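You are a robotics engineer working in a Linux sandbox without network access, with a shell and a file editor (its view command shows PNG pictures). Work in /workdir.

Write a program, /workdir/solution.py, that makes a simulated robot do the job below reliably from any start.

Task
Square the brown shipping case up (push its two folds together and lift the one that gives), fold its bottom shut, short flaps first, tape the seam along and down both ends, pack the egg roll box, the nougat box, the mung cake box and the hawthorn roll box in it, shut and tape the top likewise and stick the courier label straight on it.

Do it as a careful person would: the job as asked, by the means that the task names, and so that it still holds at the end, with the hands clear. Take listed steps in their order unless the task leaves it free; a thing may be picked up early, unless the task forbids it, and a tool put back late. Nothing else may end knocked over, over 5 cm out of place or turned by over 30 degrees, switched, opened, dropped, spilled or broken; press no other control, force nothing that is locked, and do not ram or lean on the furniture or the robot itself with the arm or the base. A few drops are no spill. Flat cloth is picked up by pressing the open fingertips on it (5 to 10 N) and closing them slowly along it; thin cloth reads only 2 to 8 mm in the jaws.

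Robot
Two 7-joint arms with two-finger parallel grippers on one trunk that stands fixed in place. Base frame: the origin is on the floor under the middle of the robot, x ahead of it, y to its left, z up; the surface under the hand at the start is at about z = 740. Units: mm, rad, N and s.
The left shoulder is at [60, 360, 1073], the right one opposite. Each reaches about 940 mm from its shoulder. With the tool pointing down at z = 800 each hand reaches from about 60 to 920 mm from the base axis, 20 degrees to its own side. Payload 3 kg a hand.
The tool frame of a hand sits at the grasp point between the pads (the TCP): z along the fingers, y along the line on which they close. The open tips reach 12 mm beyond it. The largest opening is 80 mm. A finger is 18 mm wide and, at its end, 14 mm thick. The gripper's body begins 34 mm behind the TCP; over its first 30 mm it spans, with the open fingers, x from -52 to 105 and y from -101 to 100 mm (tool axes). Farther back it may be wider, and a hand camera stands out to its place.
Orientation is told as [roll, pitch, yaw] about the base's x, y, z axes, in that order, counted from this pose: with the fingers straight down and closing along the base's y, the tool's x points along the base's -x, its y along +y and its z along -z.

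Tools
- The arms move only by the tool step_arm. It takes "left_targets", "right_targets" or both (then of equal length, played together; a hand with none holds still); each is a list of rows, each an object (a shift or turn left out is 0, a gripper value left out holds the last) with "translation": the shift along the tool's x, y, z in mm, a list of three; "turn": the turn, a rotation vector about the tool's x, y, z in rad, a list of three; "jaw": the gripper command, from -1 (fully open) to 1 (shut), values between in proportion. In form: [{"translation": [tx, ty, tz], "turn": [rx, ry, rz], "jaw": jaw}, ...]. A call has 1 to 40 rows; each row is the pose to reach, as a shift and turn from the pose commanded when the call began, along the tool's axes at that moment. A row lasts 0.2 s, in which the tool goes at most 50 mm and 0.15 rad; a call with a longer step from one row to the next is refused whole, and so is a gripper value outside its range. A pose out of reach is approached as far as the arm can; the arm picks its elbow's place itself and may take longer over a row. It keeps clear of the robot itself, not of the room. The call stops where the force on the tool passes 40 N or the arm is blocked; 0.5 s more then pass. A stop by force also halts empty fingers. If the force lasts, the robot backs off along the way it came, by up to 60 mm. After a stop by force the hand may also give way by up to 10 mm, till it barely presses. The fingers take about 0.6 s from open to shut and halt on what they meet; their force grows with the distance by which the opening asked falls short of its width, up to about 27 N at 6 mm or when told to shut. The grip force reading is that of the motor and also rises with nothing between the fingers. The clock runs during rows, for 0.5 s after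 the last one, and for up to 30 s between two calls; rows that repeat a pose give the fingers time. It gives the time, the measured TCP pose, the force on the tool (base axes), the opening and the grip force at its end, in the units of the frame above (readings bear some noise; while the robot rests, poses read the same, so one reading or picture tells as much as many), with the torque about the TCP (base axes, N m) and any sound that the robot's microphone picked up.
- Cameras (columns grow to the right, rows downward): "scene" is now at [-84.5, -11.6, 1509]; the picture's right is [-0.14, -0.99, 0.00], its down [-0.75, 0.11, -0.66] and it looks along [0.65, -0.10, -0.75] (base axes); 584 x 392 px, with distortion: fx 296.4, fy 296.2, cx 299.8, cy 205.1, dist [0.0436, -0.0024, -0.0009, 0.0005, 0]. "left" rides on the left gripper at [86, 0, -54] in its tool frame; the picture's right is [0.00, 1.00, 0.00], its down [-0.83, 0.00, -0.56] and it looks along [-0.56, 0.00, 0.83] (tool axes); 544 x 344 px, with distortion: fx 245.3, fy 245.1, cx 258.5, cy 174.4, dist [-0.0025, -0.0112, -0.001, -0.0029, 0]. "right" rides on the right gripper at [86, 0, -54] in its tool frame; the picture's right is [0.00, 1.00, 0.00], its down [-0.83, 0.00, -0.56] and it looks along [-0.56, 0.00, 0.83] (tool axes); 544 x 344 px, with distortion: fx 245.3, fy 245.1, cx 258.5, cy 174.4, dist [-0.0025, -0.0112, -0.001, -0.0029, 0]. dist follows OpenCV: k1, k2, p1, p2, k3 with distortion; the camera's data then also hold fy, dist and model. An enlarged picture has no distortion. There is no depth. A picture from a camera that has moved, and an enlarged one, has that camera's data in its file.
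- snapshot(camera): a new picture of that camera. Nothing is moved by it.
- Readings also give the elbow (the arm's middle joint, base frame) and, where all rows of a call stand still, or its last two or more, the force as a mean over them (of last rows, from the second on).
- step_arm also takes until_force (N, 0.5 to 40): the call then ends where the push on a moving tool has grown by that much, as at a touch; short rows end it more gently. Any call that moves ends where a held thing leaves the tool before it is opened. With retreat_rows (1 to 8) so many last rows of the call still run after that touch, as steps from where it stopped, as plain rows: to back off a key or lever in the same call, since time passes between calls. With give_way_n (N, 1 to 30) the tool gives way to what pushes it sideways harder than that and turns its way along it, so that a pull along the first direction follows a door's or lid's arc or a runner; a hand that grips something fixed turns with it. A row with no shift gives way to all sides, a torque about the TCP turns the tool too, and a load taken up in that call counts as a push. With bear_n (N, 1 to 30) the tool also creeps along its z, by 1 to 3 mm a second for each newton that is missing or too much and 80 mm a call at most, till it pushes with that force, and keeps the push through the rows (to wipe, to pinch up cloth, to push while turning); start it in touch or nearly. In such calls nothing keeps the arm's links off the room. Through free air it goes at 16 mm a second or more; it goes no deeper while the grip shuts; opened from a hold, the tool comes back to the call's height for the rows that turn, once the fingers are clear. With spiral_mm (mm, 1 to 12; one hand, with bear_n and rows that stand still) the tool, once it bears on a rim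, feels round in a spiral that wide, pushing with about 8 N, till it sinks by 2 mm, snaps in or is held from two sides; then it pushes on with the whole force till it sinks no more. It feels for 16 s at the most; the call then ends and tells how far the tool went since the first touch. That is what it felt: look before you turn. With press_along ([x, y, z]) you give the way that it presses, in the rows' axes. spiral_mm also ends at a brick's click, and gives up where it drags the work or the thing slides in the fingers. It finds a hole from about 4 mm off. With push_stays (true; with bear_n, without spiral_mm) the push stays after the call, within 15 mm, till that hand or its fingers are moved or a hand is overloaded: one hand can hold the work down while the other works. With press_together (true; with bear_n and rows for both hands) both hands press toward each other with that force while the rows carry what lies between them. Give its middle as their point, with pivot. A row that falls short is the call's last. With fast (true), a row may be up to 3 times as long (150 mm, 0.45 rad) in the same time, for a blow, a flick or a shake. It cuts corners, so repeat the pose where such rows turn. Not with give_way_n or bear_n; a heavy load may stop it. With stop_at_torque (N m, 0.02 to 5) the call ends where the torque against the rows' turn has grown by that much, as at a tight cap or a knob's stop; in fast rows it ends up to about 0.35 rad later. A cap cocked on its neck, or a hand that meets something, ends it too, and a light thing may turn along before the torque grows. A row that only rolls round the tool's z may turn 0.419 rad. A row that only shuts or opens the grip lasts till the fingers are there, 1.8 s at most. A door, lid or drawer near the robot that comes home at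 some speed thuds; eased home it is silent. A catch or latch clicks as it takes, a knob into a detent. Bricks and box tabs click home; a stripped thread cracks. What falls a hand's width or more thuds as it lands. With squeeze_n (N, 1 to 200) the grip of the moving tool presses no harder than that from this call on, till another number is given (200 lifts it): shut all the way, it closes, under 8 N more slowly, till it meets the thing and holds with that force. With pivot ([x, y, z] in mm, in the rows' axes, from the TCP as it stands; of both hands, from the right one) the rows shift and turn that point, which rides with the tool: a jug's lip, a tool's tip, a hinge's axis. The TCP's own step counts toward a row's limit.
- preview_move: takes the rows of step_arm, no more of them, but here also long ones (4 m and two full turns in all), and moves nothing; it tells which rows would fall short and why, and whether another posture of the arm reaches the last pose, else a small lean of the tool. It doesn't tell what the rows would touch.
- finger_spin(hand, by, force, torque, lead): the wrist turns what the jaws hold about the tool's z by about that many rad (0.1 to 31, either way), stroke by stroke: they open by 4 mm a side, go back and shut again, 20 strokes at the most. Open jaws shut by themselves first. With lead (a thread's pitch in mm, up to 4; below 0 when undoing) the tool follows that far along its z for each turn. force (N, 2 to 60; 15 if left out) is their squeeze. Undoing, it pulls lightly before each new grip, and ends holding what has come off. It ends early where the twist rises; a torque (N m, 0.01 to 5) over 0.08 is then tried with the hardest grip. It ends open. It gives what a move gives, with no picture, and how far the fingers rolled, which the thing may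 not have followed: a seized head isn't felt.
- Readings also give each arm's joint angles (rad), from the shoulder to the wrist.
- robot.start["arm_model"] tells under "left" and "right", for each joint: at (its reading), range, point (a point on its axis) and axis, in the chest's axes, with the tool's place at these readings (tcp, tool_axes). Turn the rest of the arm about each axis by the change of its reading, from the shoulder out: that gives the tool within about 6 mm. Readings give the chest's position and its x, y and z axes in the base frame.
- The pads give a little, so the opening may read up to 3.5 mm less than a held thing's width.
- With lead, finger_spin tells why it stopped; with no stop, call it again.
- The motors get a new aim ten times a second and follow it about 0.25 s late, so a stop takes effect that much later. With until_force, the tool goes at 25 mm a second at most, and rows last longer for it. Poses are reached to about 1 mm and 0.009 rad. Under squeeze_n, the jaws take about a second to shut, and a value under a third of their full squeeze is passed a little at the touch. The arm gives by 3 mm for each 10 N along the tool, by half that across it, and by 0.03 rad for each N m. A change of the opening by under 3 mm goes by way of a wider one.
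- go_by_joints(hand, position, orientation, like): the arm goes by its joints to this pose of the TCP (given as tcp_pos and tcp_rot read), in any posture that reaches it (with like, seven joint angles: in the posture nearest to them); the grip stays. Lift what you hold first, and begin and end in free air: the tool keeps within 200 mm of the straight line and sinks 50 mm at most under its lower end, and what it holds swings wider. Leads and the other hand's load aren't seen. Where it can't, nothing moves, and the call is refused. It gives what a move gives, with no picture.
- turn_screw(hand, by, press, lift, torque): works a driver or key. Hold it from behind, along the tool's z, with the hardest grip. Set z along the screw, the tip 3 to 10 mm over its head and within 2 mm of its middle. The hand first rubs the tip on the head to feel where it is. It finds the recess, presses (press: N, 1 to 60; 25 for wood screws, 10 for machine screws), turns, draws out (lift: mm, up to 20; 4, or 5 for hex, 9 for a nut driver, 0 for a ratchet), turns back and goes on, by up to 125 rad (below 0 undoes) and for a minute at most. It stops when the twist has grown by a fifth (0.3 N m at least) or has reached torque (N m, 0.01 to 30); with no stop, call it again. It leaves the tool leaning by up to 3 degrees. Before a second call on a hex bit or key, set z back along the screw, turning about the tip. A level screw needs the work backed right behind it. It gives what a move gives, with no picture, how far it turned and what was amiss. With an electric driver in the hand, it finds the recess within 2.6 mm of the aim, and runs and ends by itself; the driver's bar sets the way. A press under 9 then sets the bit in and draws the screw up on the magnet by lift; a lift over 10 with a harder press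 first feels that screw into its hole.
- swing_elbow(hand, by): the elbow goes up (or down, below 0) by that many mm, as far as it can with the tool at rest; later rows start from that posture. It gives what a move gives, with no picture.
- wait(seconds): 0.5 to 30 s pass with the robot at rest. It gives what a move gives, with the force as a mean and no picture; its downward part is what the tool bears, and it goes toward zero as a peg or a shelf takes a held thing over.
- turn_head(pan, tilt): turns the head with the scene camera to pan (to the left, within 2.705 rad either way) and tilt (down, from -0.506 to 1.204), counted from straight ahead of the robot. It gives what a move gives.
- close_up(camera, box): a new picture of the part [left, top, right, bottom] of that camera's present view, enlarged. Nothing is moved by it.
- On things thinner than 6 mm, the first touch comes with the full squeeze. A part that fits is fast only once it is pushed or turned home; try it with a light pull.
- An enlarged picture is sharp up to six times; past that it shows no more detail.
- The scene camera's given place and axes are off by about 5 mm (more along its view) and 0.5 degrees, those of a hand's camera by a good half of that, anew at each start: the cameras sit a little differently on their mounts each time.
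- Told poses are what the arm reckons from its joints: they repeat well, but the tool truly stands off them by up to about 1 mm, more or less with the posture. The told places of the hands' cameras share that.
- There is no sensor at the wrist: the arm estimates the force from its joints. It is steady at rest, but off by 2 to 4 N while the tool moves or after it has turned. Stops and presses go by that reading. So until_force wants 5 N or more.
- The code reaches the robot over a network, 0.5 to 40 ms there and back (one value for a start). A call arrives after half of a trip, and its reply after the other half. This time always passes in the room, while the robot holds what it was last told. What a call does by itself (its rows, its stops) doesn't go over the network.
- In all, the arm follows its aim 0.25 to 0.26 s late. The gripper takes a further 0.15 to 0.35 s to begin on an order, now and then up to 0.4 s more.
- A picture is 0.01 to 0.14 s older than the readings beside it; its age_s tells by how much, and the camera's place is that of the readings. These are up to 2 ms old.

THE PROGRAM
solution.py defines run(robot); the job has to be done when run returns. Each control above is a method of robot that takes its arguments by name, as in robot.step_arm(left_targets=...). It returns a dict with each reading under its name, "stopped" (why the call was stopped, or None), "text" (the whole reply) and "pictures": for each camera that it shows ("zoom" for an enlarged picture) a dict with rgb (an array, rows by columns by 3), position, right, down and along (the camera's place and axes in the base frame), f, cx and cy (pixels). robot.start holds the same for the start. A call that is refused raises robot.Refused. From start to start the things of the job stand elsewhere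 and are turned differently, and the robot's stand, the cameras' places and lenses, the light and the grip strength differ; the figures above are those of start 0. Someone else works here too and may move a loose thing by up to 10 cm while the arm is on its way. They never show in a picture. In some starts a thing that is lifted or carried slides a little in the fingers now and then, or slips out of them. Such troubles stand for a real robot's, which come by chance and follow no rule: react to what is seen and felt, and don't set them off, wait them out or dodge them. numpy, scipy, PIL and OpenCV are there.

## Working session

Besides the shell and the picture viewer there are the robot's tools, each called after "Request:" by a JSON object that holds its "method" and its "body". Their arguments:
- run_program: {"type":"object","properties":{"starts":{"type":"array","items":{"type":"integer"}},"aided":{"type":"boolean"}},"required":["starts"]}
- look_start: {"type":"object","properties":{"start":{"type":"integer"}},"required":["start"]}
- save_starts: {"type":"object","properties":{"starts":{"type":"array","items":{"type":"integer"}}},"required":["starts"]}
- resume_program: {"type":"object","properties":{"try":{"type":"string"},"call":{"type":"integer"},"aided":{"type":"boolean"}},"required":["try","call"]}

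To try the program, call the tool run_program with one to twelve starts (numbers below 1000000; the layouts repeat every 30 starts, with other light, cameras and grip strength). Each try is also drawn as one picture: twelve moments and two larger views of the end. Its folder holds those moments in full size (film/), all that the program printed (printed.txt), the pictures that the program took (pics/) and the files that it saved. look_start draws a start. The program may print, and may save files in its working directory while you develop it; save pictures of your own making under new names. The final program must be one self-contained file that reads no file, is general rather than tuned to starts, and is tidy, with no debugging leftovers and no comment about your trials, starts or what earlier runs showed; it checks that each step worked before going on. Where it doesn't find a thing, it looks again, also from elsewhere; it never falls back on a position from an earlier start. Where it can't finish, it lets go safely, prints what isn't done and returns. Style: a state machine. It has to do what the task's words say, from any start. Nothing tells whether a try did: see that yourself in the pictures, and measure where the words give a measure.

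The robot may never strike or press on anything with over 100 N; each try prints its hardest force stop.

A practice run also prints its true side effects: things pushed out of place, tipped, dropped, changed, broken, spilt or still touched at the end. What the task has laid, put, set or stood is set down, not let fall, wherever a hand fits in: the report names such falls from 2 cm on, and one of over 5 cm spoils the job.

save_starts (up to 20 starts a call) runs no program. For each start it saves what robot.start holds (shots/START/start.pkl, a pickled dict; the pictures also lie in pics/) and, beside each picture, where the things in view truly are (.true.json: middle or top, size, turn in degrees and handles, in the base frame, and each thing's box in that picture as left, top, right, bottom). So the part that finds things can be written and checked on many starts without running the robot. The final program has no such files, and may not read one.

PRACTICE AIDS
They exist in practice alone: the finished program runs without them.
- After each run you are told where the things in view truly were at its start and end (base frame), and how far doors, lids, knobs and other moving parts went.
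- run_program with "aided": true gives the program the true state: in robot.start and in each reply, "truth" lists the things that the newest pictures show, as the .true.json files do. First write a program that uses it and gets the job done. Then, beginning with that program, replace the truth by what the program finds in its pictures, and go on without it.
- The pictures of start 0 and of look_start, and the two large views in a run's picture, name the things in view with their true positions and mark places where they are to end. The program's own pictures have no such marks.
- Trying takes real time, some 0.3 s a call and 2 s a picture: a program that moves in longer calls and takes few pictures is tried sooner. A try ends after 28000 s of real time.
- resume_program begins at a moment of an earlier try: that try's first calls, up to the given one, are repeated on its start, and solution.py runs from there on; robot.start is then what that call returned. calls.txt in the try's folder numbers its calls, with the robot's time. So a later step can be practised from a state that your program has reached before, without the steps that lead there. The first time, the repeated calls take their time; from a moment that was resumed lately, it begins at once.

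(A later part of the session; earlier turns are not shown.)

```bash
        "tape_top": ("taping the top", "shut_top"),
        "label": ("sticking the label on", "label"),
        "return_gun": ("putting the tape gun back", "return_gun"),
    }
    TRIES = 4

    def __init__(self, robot):
        self.arms = Arms(robot)
        self.eyes = Eyes(self.arms)
        self.setbacks = Counter()
        self.put_down = None  # how to be rid of what the hands hold
        self.gun_home = None
        self.case = None
        self.packed = []

    def run(self, state="begin"):
        while state:
            try:
                state = getattr(self, state)()
            except Setback as setback:
                state = self.recover(state, setback)

    def recover(self, state, setback):
        """Frees the hands and tells the state to go on from."""
        doing, again = self.STATES[state]
        print(f"Setback while {doing}: {setback}.")
        self.let_go()
        self.setbacks[again] += 1
        if self.setbacks[again] < self.TRIES + 2 * (state == "pack"):
            return again
        steps = list(self.STATES)
        left = [self.STATES[step][0] for step in steps[steps.index(state):]]
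        print("Not done:", ", ".join(left if state == "return_gun" else left[:-1]) + ".")
        return "return_gun" if self.gun_home and state != "return_gun" else None

    def let_go(self):
        """Sets down what is held, draws each hand back along its fingers and takes it aside."""
        arms = self.arms
        put_down, self.put_down = self.put_down, None
        if put_down:
            with suppress(Setback):
                put_down()
        for hand in reversed(HANDS):
            p, axes = arms.aim[hand]
            if p[2] < 1020:
                with suppress(Setback):
                    arms.move(step=15, **{hand: [(p - 25 * axes[:, 2], None), (p - 70 * axes[:, 2] + 60 * UP, None)]})
            try:
                arms.rest(hand)
            except Setback:
                with suppress(Setback):
                    arms.swing(hand, (arms.REST[hand][0], FINGERS_DOWN), arms.REST[hand][1])

    def begin(self):
        self.arms.call("turn_head", pan=-0.15, tilt=0.85)
        self.arms.rest(*HANDS)
        return "clear_gun"

    def close_in(self, hand, thing, hover, heights, look):
        """Lowers a hand towards a thing, looking at each height; tells where it lies, or None if it is no longer there."""
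        for height in heights:
            self.arms.travel(**{hand: hover(thing, height)})
            seen = look(thing)
            if not seen or height == heights[-1] and not seen.is_at(thing, 8, 6):
                return None
            thing = seen
        return thing

    # ------------------------------------------------------------ the gun

    def clear_gun(self):
        """Lays the gun aside, where the hands will not meet it."""
        place = self.pick_gun()
        self.gun_home = self.gun_home or place
        self.put_gun(GUN_SPOT)
        return "lay_out"

    def return_gun(self):
        self.pick_gun()
        self.put_gun(self.gun_home)
        need(need(self.eyes.gun(), "the gun is not to be seen").is_at(self.gun_home, 25, 12), "the gun is not in its place")
        return None

    def pick_gun(self):
        """Lifts the gun just off the table and tells where it lay."""
        arms = self.arms
        for _ in range(self.TRIES):
            gun = need(self.eyes.gun(), "the gun is not to be seen")
            arms.travel(right=gun_grip(gun, 220) + (60,))
            gun = self.close_in("right", gun, gun_grip, (130, 70), self.eyes.gun)
            if gun:
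                arms.move(right=gun_grip(gun, 45))
                if not arms.move(right=gun_grip(gun), step=5, hold=1, feel=12) and 18 < arms.grip("right", 0) < 26:
                    self.put_down = lambda: self.put_gun(gun)
                    arms.move(right=gun_grip(gun, 20), step=10)
                    return gun
                arms.grip("right", 60)
            arms.rest("right")
        raise Setback("the gun's handle is not in the fingers")

    def put_gun(self, place):
        arms = self.arms
        if arms.gap("right") > 10:
            arms.move(right=[gun_grip(place, max(20, arms.aim["right"][0][2] - TABLE - GUN_GRIP[2]))], step=15)
            arms.move(right=gun_grip(place, 20), step=30)
            arms.move(right=gun_grip(place), step=4, hold=2, feel=15)
        self.put_down = None
        arms.grip("right", 60)
        arms.move(right=arms.shifted("right", 100 * UP))
        arms.rest("right")

    # ------------------------------------------------------------ squaring

    def lay_out(self):
        """Brings the flat case to the middle of the table."""
        for _ in range(8):
            case = self.case = need(self.eyes.lying_case([2, 20, 45, 75] if self.setbacks["lay_out"] else [2]),
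                                    "the flat case is not to be seen")
            blank = Place(case.point(75), case.angle)
            if case.slope > 8:
                return "square" if case.slope < 65 else "stand"
            if not blank.is_at(BLANK_SPOT, *((12, 3) if self.eyes.calibrated else (25, 8))):
                self.slide(blank)
            elif self.eyes.calibrated:
                return "square"
            else:
                self.eyes.calibrate(blank)
        raise Setback("the flat case does not stay where it is put")

    def slide(self, blank):
        arms = self.arms

        def over(place, height):
            return place.point(height=height), tool_axes(-UP, -place.across), 80

        arms.travel(right=[over(blank, 220), over(blank, 40)], hold=2)
        if self.eyes.has_moved(tube_shape([*blank.point(-75)[:2], blank.angle, 2])):
            arms.rest("right")
            return
        need(arms.move(right=over(blank, 16), step=2, feel=6), "the fingers did not meet the flat case")
        height = arms.aim["right"][0][2] - TABLE - 3
        arms.move(right=over(blank, height), step=2, hold=1)
        # Card turns under the fingers only while it slides, so the hand stirs as it turns.
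        twist, shift = BLANK_SPOT.angle - blank.angle, BLANK_SPOT.middle - blank.middle
        loops = int(abs(twist) / 10 + 0.8)
        way = [Place(blank.middle + shift * k + 14 * (heading(360 * loops * k) - heading(0)), blank.angle + twist * k)
               for k in np.linspace(0, 1, 8 * loops + 2)]
        arms.move(right=[over(place, height) for place in way], step=14, hold=2)
        arms.move(right=over(BLANK_SPOT, 120), step=20)
        arms.rest("right")

    def square(self):
        """Opens the case and bends it past square, so that it stays open."""
        if self.case.slope <= 8:
            self.lift_fold(self.case, 8 + self.setbacks["lay_out"])
        self.bend_over(self.case, 9 if self.case.slope <= 8 else self.case.slope - 6)
        self.arms.rest(*HANDS)
        need(need(self.eyes.lying_case([78]), "the case is not open").slope >= 65, "the case has sprung back")
        return "stand"

    def lift_fold(self, case, push):
        """Pushes the two folds together, each by push mm, and lifts the right one."""
        arms, right = self.arms, case.along

        def stop(angle, squeeze):
            tilt = np.interp(angle, [24, 45], [4, 21])
            axes = tool_axes(leaning(-right, tilt), right)
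            height = 18 * sin(tilt) + np.interp(angle, [12, 24, 45], [2.4, 3.4, 4.0])
            return case.point(squeeze + np.interp(angle, [20, 45], [0, 3]) - FOLD, 0, height) - axes @ [8, 0, 12], axes

        def lift(angle, squeeze):
            axes = tool_axes(leaning(right, -5), -right)
            fold = case.point(HINGE, 0, CARD) + 150 * spoke(case, angle) + CARD * spoke(case, angle - 90)
            return fold - squeeze * right - axes @ [8, 0, np.interp(angle, [2, 30], [9, 4])], axes

        def squeezing(steps, step):
            arms.move(left=[stop(a, s) for a, s in steps], right=[lift(a, s) for a, s in steps], hold=2, step=step)

        beside = {"left": stop(2, -10), "right": lift(2, -10)}
        arms.travel(**{hand: [(p + 200 * UP, axes, 40), (p + 60 * UP, axes)] for hand, (p, axes) in beside.items()})
        need(not self.eyes.has_moved(tube_shape([*case.middle[:2], case.angle, 2])), "the case has moved")
        arms.move(**beside, step=20, hold=2)
        squeezing([(2, 3)] + [(angle, push) for angle in (2, 4, 6, 8, 11)], 3)
        squeezing([(15, 5), (20, 3), (25, 2), (30, 1)], 5)
        if (arms.force("right") - arms.force("left")) @ right / 2 < -18:
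            squeezing([(20, 1), (10, 3), (2, 2), (2, -10)], 5)
            raise Setback("the fold did not give")
        squeezing([(35, 1), (40, 1), (45, 1)], 5)
        back = [(40, 1), (30, 0), (20, 0), (15, -4), (15, -15)]
        arms.move(left=[stop(a, 0) for a, _ in back], right=[lift(a, s) for a, s in back], step=8, hold=2)
        arms.move(left=arms.shifted("left", 25 * UP - 4 * right), right=arms.shifted("right", 60 * UP, 80))

    def bend_over(self, case, first):
        """Leads the lifted fold up and over from the slope first, while the left hand braces the other end."""
        arms, right = self.arms, case.along
        # The case is let slide to the right meanwhile, which makes room for the left wrist.
        slide = np.clip(case.middle[1] + 272, 0, 60)

        def shift(angle):
            return np.interp(angle, [max(20, first), 85], [0, slide])

        def brace(angle, press, give=0.0):
            axes = tool_axes(leaning(-right, np.interp(angle, [20, 90], [6, 58])), right)
            wall = case.point(shift(angle) + give - FOLD, 0, CARD) + 22 * spoke(case, angle)
            return wall + (CARD - press) * spoke(case, angle + 90) - axes @ [8, 0, 12], axes, 40

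        def cradle(angle, squeeze, lower):
            axes = tool_axes(-spoke(case, 83), -case.across)
            fold = case.point(HINGE + shift(angle) + np.interp(angle, [0, 90, 180], [0, CARD, 0]), 0, CARD) + 150 * spoke(case, angle)
            p = fold - (squeeze + 0.5) * right - (4.7 + lower) * UP - axes @ [0, -40, 12]
            upright = tool_axes(-spoke(case, np.interp(angle, [100, 125], [83, 91])), -case.across)
            return p + (axes - upright) @ [0, 47, 12], upright, 80

        # The inner finger presses the top wall down a little, which brings the fold to the outer finger's pad.
        p, axes, _ = cradle(first, -12, 5)
        if case.slope > 8:
            arms.travel(left=(brace(first, -20)[0] + 170 * UP - 60 * right, *brace(first, -20)[1:]), right=(p + 170 * UP, axes, 80))
        arms.move(right=[(p + 70 * UP, axes), (p + 25 * UP, axes)], left=[brace(first, -20), brace(first, -10)])
        arms.move(right=(p, axes), left=brace(first, 2.5), step=6, hold=1)
        steps = [(first, 3), (first + 5, 4), (first + 11, 3)] + [(a, 1) for a in range(25, 91, 5) if a > first + 13]
        arms.move(left=[brace(a, 3, np.interp(a, [9, 20, 60], [0, 2, 0])) for a, _ in steps],
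                  right=[cradle(a, s, np.interp(a, [65, 85], [5, 7])) for a, s in steps], step=6, twist=3.5, hold=2)
        arms.move(left=[arms.shifted("left", z * UP - d * right) for d, z in ((4, 0), (8, 0), (14, 0), (30, 8), (70, 150))], step=20)
        arms.move(right=[cradle(a, 0, 7 if a <= 120 else 5) for a in (*range(95, 131, 5), 133)], step=6, twist=3.5, hold=2)
        arms.move(right=[cradle(a, 0, np.interp(a, [100, 160], [-4, 4])) for a in range(130, 99, -5)], step=6, twist=3.5, hold=2)
        arms.move(right=[arms.shifted("right", 30 * right + 30 * UP), arms.shifted("right", 100 * right + 60 * UP)], step=10)

    # ------------------------------------------------------------ carrying the case between both hands

    def clamp(self, poses):
        """Closes both hands on the case's ends."""
        arms = self.arms
        along = unit(poses["right"][0] - poses["left"][0])
        idle = arms.force("right") - arms.force("left")
        arms.move(**poses, step=4, hold=3)
        need((arms.force("right") - arms.force("left") - idle) @ along / 2 > 5, "the case is not between the hands")
        self.put_down = self.lower_case

    def lower_case(self):
        arms = self.arms
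        drop = min(arms.aim[hand][0][2] for hand in HANDS) - TABLE - 85
        arms.move(**{hand: arms.shifted(hand, -max(drop, 0) * UP) for hand in HANDS}, step=5, feel=8)

    def release(self, place, *steps):
        """Takes both hands off the case's ends and away."""
        arms = self.arms
        self.put_down = None
        arms.move(**both(steps), step=10)
        arms.move(left=arms.shifted("left", 110 * UP - 30 * place.along),
                  right=arms.shifted("right", 70 * UP + 120 * place.across + 20 * place.along))
        arms.rest(*HANDS)

    def reach_ends(self, case, poses, go):
        """Brings both hands to poses beside the standing case's ends."""
        (left, *left_rest), (right, *right_rest) = poses["left"], poses["right"]
        go(left=[(left + 170 * UP - 40 * case.along, *left_rest), poses["left"]],
           right=[(right + 90 * UP + 130 * case.across + 25 * case.along, *right_rest), poses["right"]])

    def stand(self):
        """Stands the lying case bottom up."""
        arms = self.arms
        if self.setbacks["stand"] and self.eyes.standing_case(RIM_BOTTOM_UP, [OPEN], CASE_SPOT):
            return "shut_bottom"
        tube = need(self.eyes.lying_case([78, 60]), "the lying case is not to be seen")
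        start = tube.point(75 * cos(tube.slope), 0, 78)
        low, high, end = start + 30 * UP, np.array([440, -200, 910.0]), CASE_SPOT.point(height=126)

        def poses(middle, angle, roll, half=108):
            grip = turn(heading(angle), -roll) @ (35 * UP - 28 * heading(angle + 90))
            return clamp_poses(middle + grip, angle, roll - 45, 22, half)

        wide = 120 + 75 * abs(cos(tube.slope))
        arms.travel(**both([poses(start + 150 * UP, tube.angle, 0, wide + 35), poses(start, tube.angle, 0, wide)]))
        self.clamp(poses(start, tube.angle, 0))
        arms.move(**both([poses(low, tube.angle, 0)]
                         + [poses(low + (high - low) * min(1, roll / 45), -90, roll) for roll in range(15, 91, 15)]
                         + [poses(end + 20 * UP, CASE_SPOT.angle, 90)]), step=20, twist=6)
        arms.move(**poses(end, CASE_SPOT.angle, 90), step=6, hold=2)
        self.release(CASE_SPOT, *(poses(end, CASE_SPOT.angle, 90, half) for half in (118, 140)))
        need(self.eyes.standing_case(RIM_BOTTOM_UP, [OPEN], CASE_SPOT), "the case does not stand")
        return "shut_bottom"

    def turn_over(self):
        """Turns the case from bottom up to upright."""
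        arms = self.arms
        if self.setbacks["turn_over"] and self.eyes.standing_case(RIM_UPRIGHT, [OPEN], CASE_SPOT, opening_seen=True):
            return "open_top"
        case = self.case_at(CASE_SPOT, RIM_BOTTOM_UP, [SHUT])
        start, high, end = case.point(height=91), np.array([480, -160, 920.0]), CASE_SPOT.point(height=84.5)

        def poses(point, angle, roll, half=109):
            return clamp_poses(point, angle, roll, np.interp(roll, [-180, -135, -90, -45, 0], [-45, -30, 0, 20, 25]), half)

        self.reach_ends(case, poses(start, case.angle, -180, 135), arms.travel)
        self.clamp(poses(start, case.angle, -180))
        arms.move(**both([poses(start + 30 * UP, case.angle, -180)] + [poses(high, -100, roll) for roll in range(-165, 1, 15)]
                         + [poses(end + 40 * UP, CASE_SPOT.angle, 0), poses(end + 6 * UP, CASE_SPOT.angle, 0)]),
                  step=15, twist=5.5)
        arms.move(**poses(end, CASE_SPOT.angle, 0), step=3, hold=2)
        self.release(CASE_SPOT, poses(end, CASE_SPOT.angle, 0, 118), poses(end + 10 * UP, CASE_SPOT.angle, 0, 140))
        need(self.eyes.standing_case(RIM_UPRIGHT, [OPEN], CASE_SPOT, opening_seen=True), "the case does not stand upright")
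        return "open_top"

    def case_at(self, spot, rim, flaps):
        """Finds the standing case and carries it to a spot unless it is there."""
        for _ in range(3):
            case = need(self.eyes.standing_case(rim, flaps, spot), "the case is not to be seen as it should be")
            if case.is_at(spot, 13, 4.5):
                return case
            self.carry(case, spot)
        raise Setback("the case does not stay where it is put")

    def carry(self, case, spot):
        arms = self.arms
        height, aside, roll = (86, 0, 0) if case.rim == RIM_UPRIGHT else (154, 35, 45)
        wide = 135 + FLAP * sin(max(0, -min(case.flaps[2:])))

        def poses(place, lift, half=109):
            return clamp_poses(place.point(0, aside, height + lift), place.angle, roll, 25, half)

        self.reach_ends(case, poses(case, 0, wide), arms.move)
        self.clamp(poses(case, 0))
        arms.move(**both([poses(case, 8), poses(spot, 8)]), step=10, twist=3)
        arms.move(**poses(spot, -1), step=3, hold=2)
        self.release(spot, poses(spot, 0, 118), poses(spot, 10, wide + 5))

    # ------------------------------------------------------------ flaps

    def open_top(self):
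        """Spreads the four top flaps, to let a hand in."""
        case = self.case_at(CASE_SPOT, RIM_UPRIGHT, [OPEN, (-44, -44, 0, 0), SPREAD] if self.setbacks["open_top"] else [OPEN])
        if max(case.flaps[:2]) > -36:
            self.spread_long_flaps(case, 90)
        self.spread_short_flaps(case)
        flaps = need(self.eyes.standing_case(RIM_UPRIGHT, [SPREAD], case), "the flaps are not spread").flaps
        need(max(flaps - SPREAD) < 10, "the flaps are not spread")
        return "pack"

    def spread_long_flaps(self, case, angle):
        """Bends both long flaps outward at once, so that the case is not pushed away."""
        arms = self.arms
        arms.travel(**{hand: [(case.point(0, SIDE[hand] * 170, case.rim + 190), *spread_long(case, hand, 0)[1:]),
                              spread_long(case, hand, 0, 10, 70)] for hand in HANDS})
        arms.move(**{hand: [spread_long(case, hand, 0, 10)] + [spread_long(case, hand, -a) for a in np.linspace(0, angle, 10)]
                     for hand in HANDS}, step=8, hold=2)
        arms.move(**{hand: [spread_long(case, hand, -angle * share) for share in (0.8, 0.55, 0.35)]
                     + [spread_long(case, hand, -angle * 0.35, above=90)] for hand in HANDS}, step=15)

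    def spread_short_flaps(self, case):
        arms = self.arms
        arms.travel(**{hand: [(case.point(SIDE[hand] * 100, SIDE[hand] * 110, case.rim + 150), None),
                              at_short(case, hand, 0, -1, 10, 60)] for hand in HANDS})
        arms.move(**{hand: [at_short(case, hand, 0, -1, 10)] + [at_short(case, hand, -a, -1) for a in range(0, 66, 13)]
                     for hand in HANDS}, step=8, hold=2)
        arms.move(**{hand: [at_short(case, hand, -a, -1) for a in (45, 30, 18)] + [at_short(case, hand, -18, -1, above=70)]
                     for hand in HANDS}, step=15)
        arms.move(right=arms.shifted("right", 120 * case.across + 30 * UP))
        arms.rest(*HANDS)

    def shut_bottom(self):
        self.shut(RIM_BOTTOM_UP, OPEN, self.setbacks["shut_bottom"])
        return "tape_bottom"

    def shut_top(self):
        self.shut(RIM_UPRIGHT, SPREAD, self.setbacks["shut_top"])
        return "tape_top"

    def shut(self, rim, untouched, again):
        """Folds the short flaps, then the long ones, and leaves the left hand holding all of them down."""
        out = min(untouched[0], -33)
        half_done = [(out, out, *untouched[2:]), (out, out, 54, 54), (-10, out, 54, 54), (50, out, 65, 65), (50, 50, 65, 65), SHUT]
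        case = self.case_at(CASE_SPOT, rim, [untouched] + (half_done if again else []))
        far, near, right, left = case.flaps
        if far < 25:
            if max(far, near) > -22:
                self.spread_long_flaps(case, 65)
                far, near = min(far, -34), min(near, -34)
            self.fold_short_flaps(case, min(right, left, 30) - 2, 120 if rim == RIM_BOTTOM_UP else 110)
            self.hold_short_flaps(case)
        self.fold_long_flaps(case, min(far, 35), min(near, 35), far < 25)
        self.case = need(self.eyes.held_case(case), "the flaps are not down")

    def fold_short_flaps(self, case, first, last):
        arms = self.arms
        arms.travel(**{hand: [(case.point(SIDE[hand] * 150, SIDE[hand] * 60, case.rim + 170), at_short(case, hand, 0, 1)[1]),
                              at_short(case, hand, first, 1, 14, 60)] for hand in HANDS})
        arms.move(**{hand: [at_short(case, hand, first, 1, 10)] + [at_short(case, hand, a, 1) for a in np.linspace(first, last, 13)]
                     for hand in HANDS}, step=9, hold=2)
        arms.move(**{hand: [at_short(case, hand, a, 1) for a in (105, 90, 75, 60, 45)] + [at_short(case, hand, 45, 1, above=70)]
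                     for hand in HANDS}, step=15)
        arms.move(right=arms.shifted("right", 120 * case.across + 20 * UP))

    def hold_short_flaps(self, case):
        """The flaps spring back too far for one hand to span them, so the right hand brings its flap down first."""
        arms = self.arms

        def on_own_flap(angle, above=0.0):
            return hold_top(case, "right", 55 * cos(angle) - SHORT_FLAP_DROP + above, HALF_LONG - 55 * sin(angle) - 14, 50, gap=0)

        def on_both_flaps(angle, above=0.0):
            return hold_top(case, "left", 60 * cos(angle) - SHORT_FLAP_DROP + above, 60 * sin(angle) - 58, -58, tilt=0)

        self.elbow_out(case, left=(case.point(-20, -130, case.rim + 150), *on_both_flaps(50)[1:]))
        arms.travel(right=[on_own_flap(45, 90), on_own_flap(45, 15)])
        arms.move(right=[on_own_flap(angle) for angle in (45, 60, 75, 94)], step=8, hold=1)
        arms.travel(left=[on_both_flaps(45, 60), on_both_flaps(45, 12)])
        arms.move(left=[on_both_flaps(angle) for angle in (45, 60, 75, 95)], step=6, hold=2)

    def elbow_out(self, case, **other):
        """Gives the right arm the posture in which it works on the far side of the case."""
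        aside = [520, -420, 1090], tool_axes(-UP, case.across)
        self.arms.travel(right=aside, **other)
        self.arms.swing("right", aside, [-1.0, 0.5, 1.2, 2.2, -0.5, 1.2, -2.0])

    def fold_long_flaps(self, case, far, near, holding):
        """The right hand folds the far flap, the left one the near flap, and then turns to hold both."""
        arms = self.arms
        if holding:
            arms.move(right=arms.shifted("right", 110 * UP + 6 * case.across), step=25)
        else:
            self.elbow_out(case, left=(case.point(45, -170, case.rim + 170), fold_long(case, "left", near)[1]))
        arms.move(right=[fold_long(case, "right", far, 15, 70), fold_long(case, "right", far, 10)], step=25)
        arms.move(right=[fold_long(case, "right", a) for a in np.linspace(far, 88, 12)] + [fold_long(case, "right", 90, -4)],
                  step=8, hold=2)
        need(np.linalg.norm(arms.force("right")) < 20, "the far flap does not go down")
        rise = [arms.shifted("left", 115 * UP - 28 * case.across, 80)] if holding else []
        arms.move(left=rise + [fold_long(case, "left", near, 15, 70), fold_long(case, "left", near, 10)], step=25)
        arms.move(left=[fold_long(case, "left", a) for a in np.linspace(near, 88, 12)], step=8)
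        arms.move(left=[hold_top(case, "left", 0, 47 * cos(yaw) - 2, 47 * sin(yaw) - 21, yaw) for yaw in (0, 13, 26)], twist=4)
        arms.move(left=arms.shifted("left", -4 * UP), step=2, hold=2)
        arms.move(right=[arms.shifted("right", 30 * UP + 20 * case.across), arms.shifted("right", 120 * UP + 130 * case.across)],
                  step=20)
        arms.rest("right")

    # ------------------------------------------------------------ taping

    def tape_bottom(self):
        self.tape(self.case)
        return "turn_over"

    def tape_top(self):
        self.tape(self.case)
        return "label"

    def tape(self, case):
        """Fetches the gun, lays the tape, puts the gun down again and looks at the seam."""
        arms = self.arms
        gun = self.pick_gun()
        level = tool_axes(-UP, -case.across)
        halfway = [620, -300, 1080], level
        waiting = gun_pose(case, -165, 1100 - TABLE - case.rim - ROLLER_REACH, 0)

        def take_back():
            if arms.gap("right") < 10:
                return
            arms.move(right=(at_height(arms.aim["right"][0], max(arms.aim["right"][0][2], 1090)), None), step=15)
            self.left_off(case)
            arms.travel(right=[gun_pose(case, 0, 80, 0), waiting, (None, level), halfway, gun_grip(GUN_SPOT, 250)])
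            self.put_gun(GUN_SPOT)

        arms.move(right=gun_grip(gun, 250), step=20)
        arms.travel(right=halfway)
        arms.swing("right", halfway, [-1.24, 0.87, 1.71, 1.93, -0.87, 1.44, 1.22])
        self.put_down = take_back
        arms.travel(right=[(waiting[0], None), waiting])
        self.lay_tape(case)
        take_back()
        need(self.eyes.is_taped(need(self.eyes.standing_case(case.rim, [SHUT], case), "the flaps have not stayed shut")),
             "the tape does not cover the seam")

    def left_off(self, case):
        arms = self.arms
        if arms.aim["left"][0][2] < 1020:
            arms.move(left=[arms.shifted("left", 60 * UP), arms.shifted("left", 100 * UP - 120 * case.across)], step=20)
            arms.rest("left")

    def lay_tape(self, case):
        """Runs the gun up one end, along the seam and down the other end, feeling for each face, and cuts the tape."""
        arms = self.arms
        reach = ROLLER_REACH

        def roll(*places, step=5):
            """Takes the roller through places and tells the upward force and the torque on the gun at the last one."""
            arms.move(right=[gun_pose(case, *place, reach) for place in places], step=step, twist=4.5, hold=3)
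            return arms.force("right")[2], arms.torque("right") @ case.across

        def hold(height):
            return hold_top(case, "left", height, 10, -62, tilt=32)

        roll((-150, -TAPE_LEG, 0), (-136, -TAPE_LEG, 0), step=20)
        arms.sounds.clear()
        for wall in np.arange(-130, -106, 1.5):
            roll((wall, -TAPE_LEG, 0))
            if "rip" in arms.sounds:
                break
        else:
            roll((-150, -TAPE_LEG, 0))
            raise Setback("the tape did not take")
        edge = wall + 7
        roll((wall, -2, 0), step=3)
        free, _ = roll((wall, 8, 0), (wall + 3, 15, 3), (edge + 6, 18, 10), (edge + 14, 17, 10), step=4)
        for top in np.arange(15, -2, -1.0):
            if roll((edge + 14, top, 10))[0] > free + 8:
                break
        reach += top - 10
        roll((-45, 10, 10))
        # The tape now holds the flaps down; the left hand makes way for the gun and steadies the case.
        arms.move(left=[arms.shifted("left", 18 * UP), hold(15), hold(4)], step=15)
        arms.move(left=hold(-4), step=2, hold=3)
        end = edge + 223
        roll((end - 5, 10, 10))
        _, free = roll((end + 3, 10, 10), (end + 14, 9, 10), (end + 19, 4, 20), (end + 20, 0, 58), (end + 20, -14, 58), step=8)
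        for wall in np.arange(end + 16, end - 4, -1.5):
            if roll((wall, -14, 58))[1] < free - 0.45:
                break
        roll((wall, -TAPE_LEG, 58), step=4)
        arms.sounds.clear()
        for lean in (50, 44, 38, 32, 26, 20):
            roll((wall + 2 + max(0, 41 - lean) * 0.45, -TAPE_LEG, lean))
            if "snap" in arms.sounds:
                break
        cut = "snap" in arms.sounds
        roll((160, -40, lean), (170, 40, 26), step=20)
        need(cut, "the tape was not cut")

    # ------------------------------------------------------------ packing

    def pack(self):
        """Packs the next box."""
        arms = self.arms
        case = self.case_at(CASE_SPOT, RIM_UPRIGHT, [SPREAD])
        name = next(name for name in BOXES if name not in self.packed)
        height, along, lean, beneath = BOXES[name]
        tip = turn(case.across, lean)
        axes = tip @ tool_axes(leaning(case.across, 15), -case.across)
        overhead = case.point(along, 0, 250), axes

        fallen_in = False
        if self.setbacks["pack"]:
            arms.travel(left=overhead + (62,))
            fallen_in = self.eyes.is_packed(name, case)
            arms.rest("left")
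        if not fallen_in:
            box = self.pick_box(name)
            middle = case.point(along, 0, 10 + beneath + box.height / 2 * cos(lean) + box.width / 2 * abs(sin(lean)))
            p = middle + tip @ UP * (box.height / 2 - 2)
            arms.travel(left=(at_height(p, 990), axes))
            arms.move(left=(p + 60 * UP, axes), step=20)
            arms.move(left=(p, axes), step=5, hold=2, feel=10)
            need(arms.gap("left") > 20, f"the {name} has slipped out")
            need(arms.aim["left"][0][2] < p[2] + 20, f"the {name} does not go in")
            self.put_down = None
            arms.grip("left", box.width + 8)
            arms.move(left=[(p + 50 * UP, axes), (at_height(p, 990), axes)], step=15)
            need(self.eyes.is_packed(name, case), f"the {name} is not to be seen in the case")
            arms.rest("left")
        self.packed.append(name)
        return "pack" if len(self.packed) < len(BOXES) else "shut_top"

    def pick_box(self, name):
        """Lifts a box and tells how it lay."""
        arms = self.arms

        def put_back():
            if arms.gap("left") > 20:
                arms.travel(left=[(at_height(arms.aim["left"][0], 990), None), box_grip(box, 200), box_grip(box, 30)])
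                arms.move(left=box_grip(box), step=5, feel=10)
                arms.grip("left", 62)

        for _ in range(self.TRIES):
            box = need(self.eyes.box(name), f"the {name} is not to be seen")
            arms.travel(left=box_grip(box, 220) + (62,))
            box = self.close_in("left", box, box_grip, (110, 50), lambda near: self.eyes.box(name, near))
            if box:
                arms.move(left=box_grip(box, 25))
                if not arms.move(left=box_grip(box), step=5, hold=1, feel=10) and abs(arms.grip("left", 0) - box.width) < 6:
                    self.put_down = put_back
                    arms.move(left=[box_grip(box, 20), box_grip(box, 200)], step=25)
                    return box
                arms.grip("left", 62)
            arms.rest("left")
        raise Setback(f"the {name} is not in the fingers")

    # ------------------------------------------------------------ the label

    def label(self):
        """Takes the case away from the feeder, lays the label along its far flap and presses it on."""
        case = self.case_at(LABEL_SPOT, RIM_UPRIGHT, [SHUT])
        if not (self.setbacks["label"] and self.eyes.stuck_label(case)):
            self.pick_label()
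            self.lay_label(self.eyes.standing_case(RIM_UPRIGHT, [SHUT], case, hands_free=False) or case)
        label = need(self.eyes.stuck_label(case), "the label is not on the case")
        self.press_label(label, case.rim + CARD / 2)
        label = need(self.eyes.stuck_label(case), "the label has not stayed on the case")
        case = need(self.eyes.standing_case(RIM_UPRIGHT, [SHUT], case), "the case is not to be seen")
        if abs(wrap(label.angle - case.angle, 180)) > 5:
            print("Not done: the label is on the case, but not straight.")
        return "return_gun"

    def pick_label(self):
        """Bends the label's free end up with the lower pad, shuts on it and peels the label off its feeder."""
        arms = self.arms
        label = need(self.eyes.label(), "the label is not to be seen")
        self.eyes.from_above("right", label.middle, label.angle, 290, 130)
        label = need(self.eyes.label(label), "the label is no longer where it was seen")
        label = need(self.close_in("right", label, lambda at, back: label_grip(at, 0, 46, -back, 8), (90, 35), self.eyes.label),
                     "the label is no longer where it was seen")
        arms.move(right=label_grip(label, 0, 46, -15, 8))
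        arms.move(right=label_grip(label, 0, 46, 14, 5), step=6, hold=1)
        arms.move(right=[label_grip(label, bend, 46) for bend in range(0, 61, 15)]
                  + [label_grip(label, 60, gap) for gap in (38, 30, 22, 14, 7, 0)], step=4, hold=5)
        arms.move(right=[arms.shifted("right", 25 * UP), arms.shifted("right", 140 * UP)], step=8)

    def lay_label(self, case):
        """Sets the label's hanging end on the flap, lowers the rest about it and draws the fingers off."""
        arms = self.arms
        arms.travel(right=[label_over(case, 62, 70), label_over(case, 62, 12)])
        arms.move(right=[label_over(case, slope, 1) for slope in (62, 52, 42, 32, 22, 12, 2)], step=4, hold=2)
        arms.grip("right", 10)
        arms.move(right=[label_over(case, 2, 2, 12), label_over(case, 2, 3, 38)], step=3)
        arms.move(right=label_over(case, 2, 60, 60), step=15)
        arms.rest("right")

    def press_label(self, label, top):
        """Dabs each third of the label, first down its middle, then along its edges."""
        arms = self.arms

        def dab(along, height, gap):
            return label.point(along, 0, top + 12 + height), tool_axes(-UP, label.along), gap

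        arms.travel(right=[dab(-30, 120, 0), dab(-30, 40, 0)])
        for gap, places in ((0, (-30, 0, 30)), (26, (30, 0, -30))):
            arms.move(right=dab(places[0], 6, gap), step=15, hold=4)
            arms.move(right=[dab(along, height, gap) for along in places for height in (6, 3, 1.5, 0, -1.5, -3, -4, -4, -4, 6)],
                      step=15)
        arms.move(right=dab(-30, 80, 26))
        arms.rest("right")


def run(robot):
    Job(robot).run()
E
python3 - <<'E'
s=open('src/a_base.py').read()
s=s.replace("import warnings\n","import warnings\nfrom collections import Counter\nfrom contextlib import suppress\n")
open('src/a_base.py','w').write(s)
s=open('src/b_things.py').read()
s=s.replace("OPEN, SHUT = (0, 0, 0, 0), (90, 90, 90, 90)","OPEN, SPREAD, SHUT = (0, 0, 0, 0), (-44, -44, -30, -30), (90, 90, 90, 90)")
s=s.replace("\n# Angles of the far","\n# On the lying case, from the middle of its lower wall: the fold on the left and the hinge on the right.\nFOLD, HINGE = 111.5, 108.5\n\n# Angles of the far")
open('src/b_things.py','w').write(s)
s=open('src/d_moves.py').read()
s=s.replace('''def clamp_poses(''','''def spoke(case, angle):
    """Direction in the lying case's cross-section, at an angle up from its long axis."""
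    return case.along * cos(angle) + UP * sin(angle)


def clamp_poses(''')
s=s.replace('''def label_grip(''','''def box_grip(box, above=0.0):
    camera = heading(wrap(box.angle - 100, 180) + 100)
    return box.point(height=np.clip(box.foot, 0, 8) + box.height - 2 + above), tool_axes(leaning(-camera, 15), camera)


def label_grip(''').replace("hand poses on the case","hand poses")
open('src/d_moves.py','w').write(s)
E
grep -n "gave" dev/src_v1/e_job.py; grep " square " runs/069_start*/log.txt | grep "R\[.* 82[01]" | sed 's/ q\[[^]]*\]//g' | cut -c1-170; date
```

```text
118:        gave = (arms.force("right") - arms.force("left")) @ right / 2 < 16
119:        if not gave:
runs/069_start19/log.txt:43 square L[451. -81.1 755.3] F[ 0. 7. -5.] g40 R[ 450.5 -453.2 821.2] F[ 0. -10. -3.] g40 
runs/069_start4/log.txt:33 square L[447.8 -88.7 755.3] F[-1. 10. -2.] g40 R[ 447.4 -461.4 821. ] F[ 1. -8. -0.] g40 
runs/069_start7/log.txt:53 square L[460.2 -88.9 755.1] F[-1. 10. -3.] g40 R[ 446.8 -461.4 821.2] F[ -2. -11. 2.] g40 
runs/069_start8/log.txt:44 square L[459.1 -86.2 755.4] F[ 3. 11. -0.] g40 R[ 445.2 -458. 821.1] F[-1. -9. -0.] g40 
runs/069_start9/log.txt:53 square L[457.4 -90.5 755.4] F[-0. 8. -2.] g40 R[ 450.7 -462.1 821.1] F[ 1. -8. 2.] g40 
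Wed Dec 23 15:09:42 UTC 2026
```

```bash
cd /workdir && wc -l src/*.py dev/*.py dev/*.sh && cat src/a_base.py
```

```text
   238 src/a_base.py
    54 src/b_things.py
   223 src/c1_pictures.py
   151 src/c2_eyes.py
   111 src/d_moves.py
   661 src/e_job.py
    65 dev/clear.py
    34 dev/close_v1.py
    33 dev/e1.py
    20 dev/e10.py
    18 dev/e11.py
    17 dev/e12.py
    15 dev/e13.py
    22 dev/e14.py
    18 dev/e15.py
    21 dev/e16.py
    27 dev/e17.py
    43 dev/e18.py
     6 dev/e19.py
    39 dev/e2.py
    13 dev/e2b.py
    18 dev/e3.py
    15 dev/e4.py
    33 dev/e5.py
    15 dev/e6.py
    34 dev/e7.py
    18 dev/e8.py
    12 dev/e9.py
   102 dev/harness.py
    11 dev/k1.py
    20 dev/k2.py
    15 dev/k3.py
    19 dev/k4.py
     4 dev/k5.py
    52 dev/kin.py
    22 dev/lay.py
   167 dev/lib.py
    13 dev/lib0.py
    14 dev/mont.py
     8 dev/pm.py
    24 dev/roll_v1.py
    33 dev/roll_v2.py
    39 dev/square_v1.py
    18 dev/tape_v1.py
    32 dev/v0.py
    45 dev/v1.py
    17 dev/v2.py
    20 dev/v3.py
    14 dev/v4.py
    12 dev/v5.py
    30 dev/v6.py
    26 dev/vis.py
    21 dev/x1.py
    43 dev/x10.py
     7 dev/x2.py
    12 dev/x3.py
     1 dev/x4.py
    11 dev/x5.py
    41 dev/x6.py
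    36 dev/x6b.py
    18 dev/x7.py
    10 dev/x8.py
    10 dev/x9.py
     3 dev/b.sh
     3 dev/l.sh
     2 dev/mk.sh
     3 dev/s.sh
     5 dev/show.sh
  2957 total
"""Squares a flat shipping case, shuts and tapes its bottom, packs four boxes, shuts and tapes its top and labels it.

Lengths are in mm, angles in degrees, forces in N; places are in the robot's base frame.
A pose is (TCP position, tool axes) or (TCP position, tool axes, jaw opening); None keeps a part as it is.
"""
import warnings
from collections import Counter
from contextlib import suppress

import cv2
import numpy as np
from scipy.optimize import least_squares
from scipy.spatial.transform import Rotation

UP = np.array([0.0, 0.0, 1.0])
FINGERS_DOWN = np.diag([-1.0, 1.0, -1.0])
HANDS = ("left", "right")
SIDE = {"left": -1, "right": 1}
TABLE = 740.0


class Setback(Exception):
    """A step did not go as it should."""


def need(result, complaint):
    """Passes on what was found or checked, or raises a setback."""
    if not result:
        raise Setback(complaint)
    return result


# ---------------------------------------------------------------- geometry

def cos(angle):
    return np.cos(np.radians(angle))


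def sin(angle):
    return np.sin(np.radians(angle))


def unit(v):
    return np.asarray(v, float) / np.linalg.norm(v)


def heading(angle):
    return np.array([cos(angle), sin(angle), 0.0])


def bearing(v):
    return np.degrees(np.arctan2(v[1], v[0]))


def wrap(angle, period=360.0):
    return (angle + period / 2) % period - period / 2


def turn(axis, angle):
    return Rotation.from_rotvec(unit(axis) * np.radians(angle)).as_matrix()


def at_height(p, z):
    return np.array([p[0], p[1], z], float)


def tool_axes(fingers, camera):
    """Tool axes with the fingers along one direction and the camera on the side of the other."""
    z = unit(fingers)
    x = unit(camera - z * (camera @ z))
    return np.c_[x, np.cross(z, x), z]


def leaning(towards, angle):
    """Direction of fingers that point down while the wrist leans towards a level direction."""
    return -UP * cos(angle) - towards * sin(angle)


def looking(eye, target, top):
    """Pose that puts the hand's camera at eye, looking at target, with top at the picture's top."""
    along = unit(np.asarray(target, float) - eye)
    right = unit(np.cross(along, top))
    mount = np.c_[[0, 1, 0], [-0.827, 0, -0.562], [-0.562, 0, 0.827]]
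    axes = Rotation.from_matrix(np.c_[right, np.cross(along, right), along] @ mount.T).as_matrix()
    return eye - axes @ [86, 0, -54], axes


def lean_and_yaw(axes, lowest_yaw):
    """Splits tool axes into a lean (rotation vector) and a yaw within one turn above lowest_yaw."""
    normal = np.cross(-UP, axes[:, 2])
    size = np.linalg.norm(normal)
    lean = normal / max(size, 1e-9) * np.arctan2(size, -axes[2, 2])
    camera = Rotation.from_rotvec(-lean).apply(axes[:, 0])
    return np.r_[lean, np.radians((bearing(-camera) - lowest_yaw) % 360 + lowest_yaw)]


def from_lean_and_yaw(w):
    return (Rotation.from_rotvec(w[:3]) * Rotation.from_rotvec(UP * w[3])).as_matrix() @ FINGERS_DOWN


# ---------------------------------------------------------------- arms

class Arms:
    """Moves the hands through poses in the base frame and keeps track of what was last commanded."""

    REST = {"left": ([420.0, 340.0, 1040.0], [0.0, -0.5, 0.0, 2.7, 0.0, 1.0, 0.0]),
            "right": ([430.0, -480.0, 1040.0], [-0.3, -0.4, 0.0, 2.6, 0.0, 1.0, -0.3])}
    LOWEST_YAW = {"left": -240, "right": -110}

    def __init__(self, robot):
        self.robot = robot
        self.reading = robot.start
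        self.aim = {hand: self.pose(hand) for hand in HANDS}
        self.sounds = []

    def pose(self, hand):
        axes = Rotation.from_euler("xyz", self.reading[hand + "_tcp_rot"]).as_matrix() @ FINGERS_DOWN
        return np.array(self.reading[hand + "_tcp_pos"], float), axes

    def force(self, hand):
        return np.array(self.reading.get(hand + "_mean force") or self.reading[hand + "_force"], float)

    def torque(self, hand):
        return np.array(self.reading[hand + "_torque"], float)

    def gap(self, hand):
        return self.reading[hand + "_finger_gap"]

    def call(self, control, **arguments):
        try:
            self.reading = getattr(self.robot, control)(**arguments)
        except self.robot.Refused as refusal:
            raise Setback(f"the robot refused a move ({refusal})") from None
        self.sounds += str(self.reading.get("heard") or "").replace(",", " ").split()
        return self.reading

    def swing(self, hand, pose, posture):
        """Goes to a pose by the joints, ending in the posture nearest to the given one."""
        with warnings.catch_warnings():
            warnings.simplefilter("ignore")
            angles = Rotation.from_matrix(pose[1] @ FINGERS_DOWN).as_euler("xyz")
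        reply = self.call("go_by_joints", hand=hand, position=[float(v) for v in pose[0]],
                          orientation=angles.tolist(), like=list(posture))
        if reply["stopped"]:
            self.aim[hand] = self.pose(hand)
            raise Setback(f"the {hand} arm was stopped ({reply['stopped']})")
        self.aim[hand] = np.array(pose[0], float), pose[1]

    def move(self, step=40.0, twist=7.5, hold=0, feel=None, **paths):
        """Takes the hands together through their poses in straight lines, step mm and twist degrees a row.

        With feel (N), the move ends at a touch; the result tells whether it did."""
        def line(start, end):
            rotation = Rotation.from_matrix(start[1].T @ end[1]).as_rotvec()
            count = max(np.linalg.norm(end[0] - start[0]) / step, np.degrees(np.linalg.norm(rotation)) / twist)
            return count, lambda k: start[1] @ Rotation.from_rotvec(rotation * k).as_matrix()

        rows = self._rows(paths, lambda hand: line)
        return self._play({hand: r + r[-1:] * hold for hand, r in rows.items()}, feel)

    def travel(self, hold=0, **paths):
        """Like move, at full speed, with each hand turning the way round that its wrist allows."""
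        def way_of(hand):
            offset = self.aim[hand][0] - [60, -360 * SIDE[hand], 0]
            roll = np.degrees(self.reading[hand + "_joint angles"][6])
            now = [lean_and_yaw(self.aim[hand][1], bearing(offset) - SIDE[hand] * roll - 180)]

            def line(start, end):
                before = now[0]
                after = before if end[1] is start[1] else lean_and_yaw(end[1], self.LOWEST_YAW[hand])
                now[0] = after
                angle = np.linalg.norm(after[:3] - before[:3]) + abs(after[3] - before[3])
                count = max(np.linalg.norm(end[0] - start[0]) / 42, angle / 0.135)
                return count, lambda k: from_lean_and_yaw(before + (after - before) * k)
            return line

        rows = self._rows(paths, way_of)
        self._play({hand: r + r[-1:] * hold for hand, r in rows.items()}, None)

    def _rows(self, paths, way_of):
        paths = {hand: path if isinstance(path, list) else [path] for hand, path in paths.items()}
        lines = {hand: way_of(hand) for hand in paths}
        now = {hand: self.aim[hand] for hand in paths}
        rows = {hand: [] for hand in paths}
        for i in range(max(map(len, paths.values()))):
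            legs = {}
            for hand, path in paths.items():
                p, axes, gap = (*path[i], None)[:3] if i < len(path) else (None, None, None)
                end = now[hand][0] if p is None else np.array(p, float), now[hand][1] if axes is None else axes
                legs[hand] = (now[hand][0], end[0], gap, *lines[hand](now[hand], end))
                now[hand] = end
            count = max(1, *(int(np.ceil(leg[3] - 1e-6)) for leg in legs.values()))
            for hand, (start, end, gap, _, axes_at) in legs.items():
                rows[hand] += [(start + (end - start) * k / count, axes_at(k / count), gap)
                               for k in range(1, count + 1)]
        return rows

    def _play(self, rows, feel):
        while any(rows.values()):
            count = min(40, *map(len, rows.values()))
            for hand in rows:
                for k in range(count):
                    if Rotation.from_matrix(self.aim[hand][1].T @ rows[hand][k][1]).magnitude() > 2.8:
                        count = k
                        break
            arguments = {"until_force": feel} if feel else {}
            for hand in rows:
                origin, own = self.aim[hand]
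                arguments[hand + "_targets"] = [
                    {"translation": (own.T @ (p - origin)).tolist(),
                     "turn": Rotation.from_matrix(own.T @ axes).as_rotvec().tolist(),
                     **({} if gap is None else {"jaw": float(1 - gap / 40)})}
                    for p, axes, gap in rows[hand][:count]]
            reply = self.call("step_arm", **arguments)
            short = "out of reach" in reply["text"]
            missed = max(np.linalg.norm(self.pose(hand)[0] - rows[hand][count - 1][0]) for hand in rows)
            for hand in rows:
                self.aim[hand] = self.pose(hand) if reply["stopped"] or short else rows[hand][count - 1][:2]
                rows[hand] = rows[hand][count:]
            if reply["stopped"] and feel:
                return True
            if reply["stopped"] or short and missed > 8:
                raise Setback(f"a move was cut short ({reply['stopped'] or 'out of reach'})")
        return False

    def shifted(self, hand, by, gap=None):
        return self.aim[hand][0] + by, None, gap

    def grip(self, hand, gap):
        self.move(hold=6, **{hand: (None, None, gap)})
        return self.gap(hand)

    def rest(self, *hands):
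        """Takes hands that are in free air up and back to their own sides."""
        self.travel(**{hand: [(at_height(self.aim[hand][0], max(self.aim[hand][0][2], 1000)), None),
                              (self.REST[hand][0], FINGERS_DOWN, 80)] for hand in hands})
        for hand in hands:
            self.swing(hand, (self.REST[hand][0], FINGERS_DOWN), self.REST[hand][1])
```

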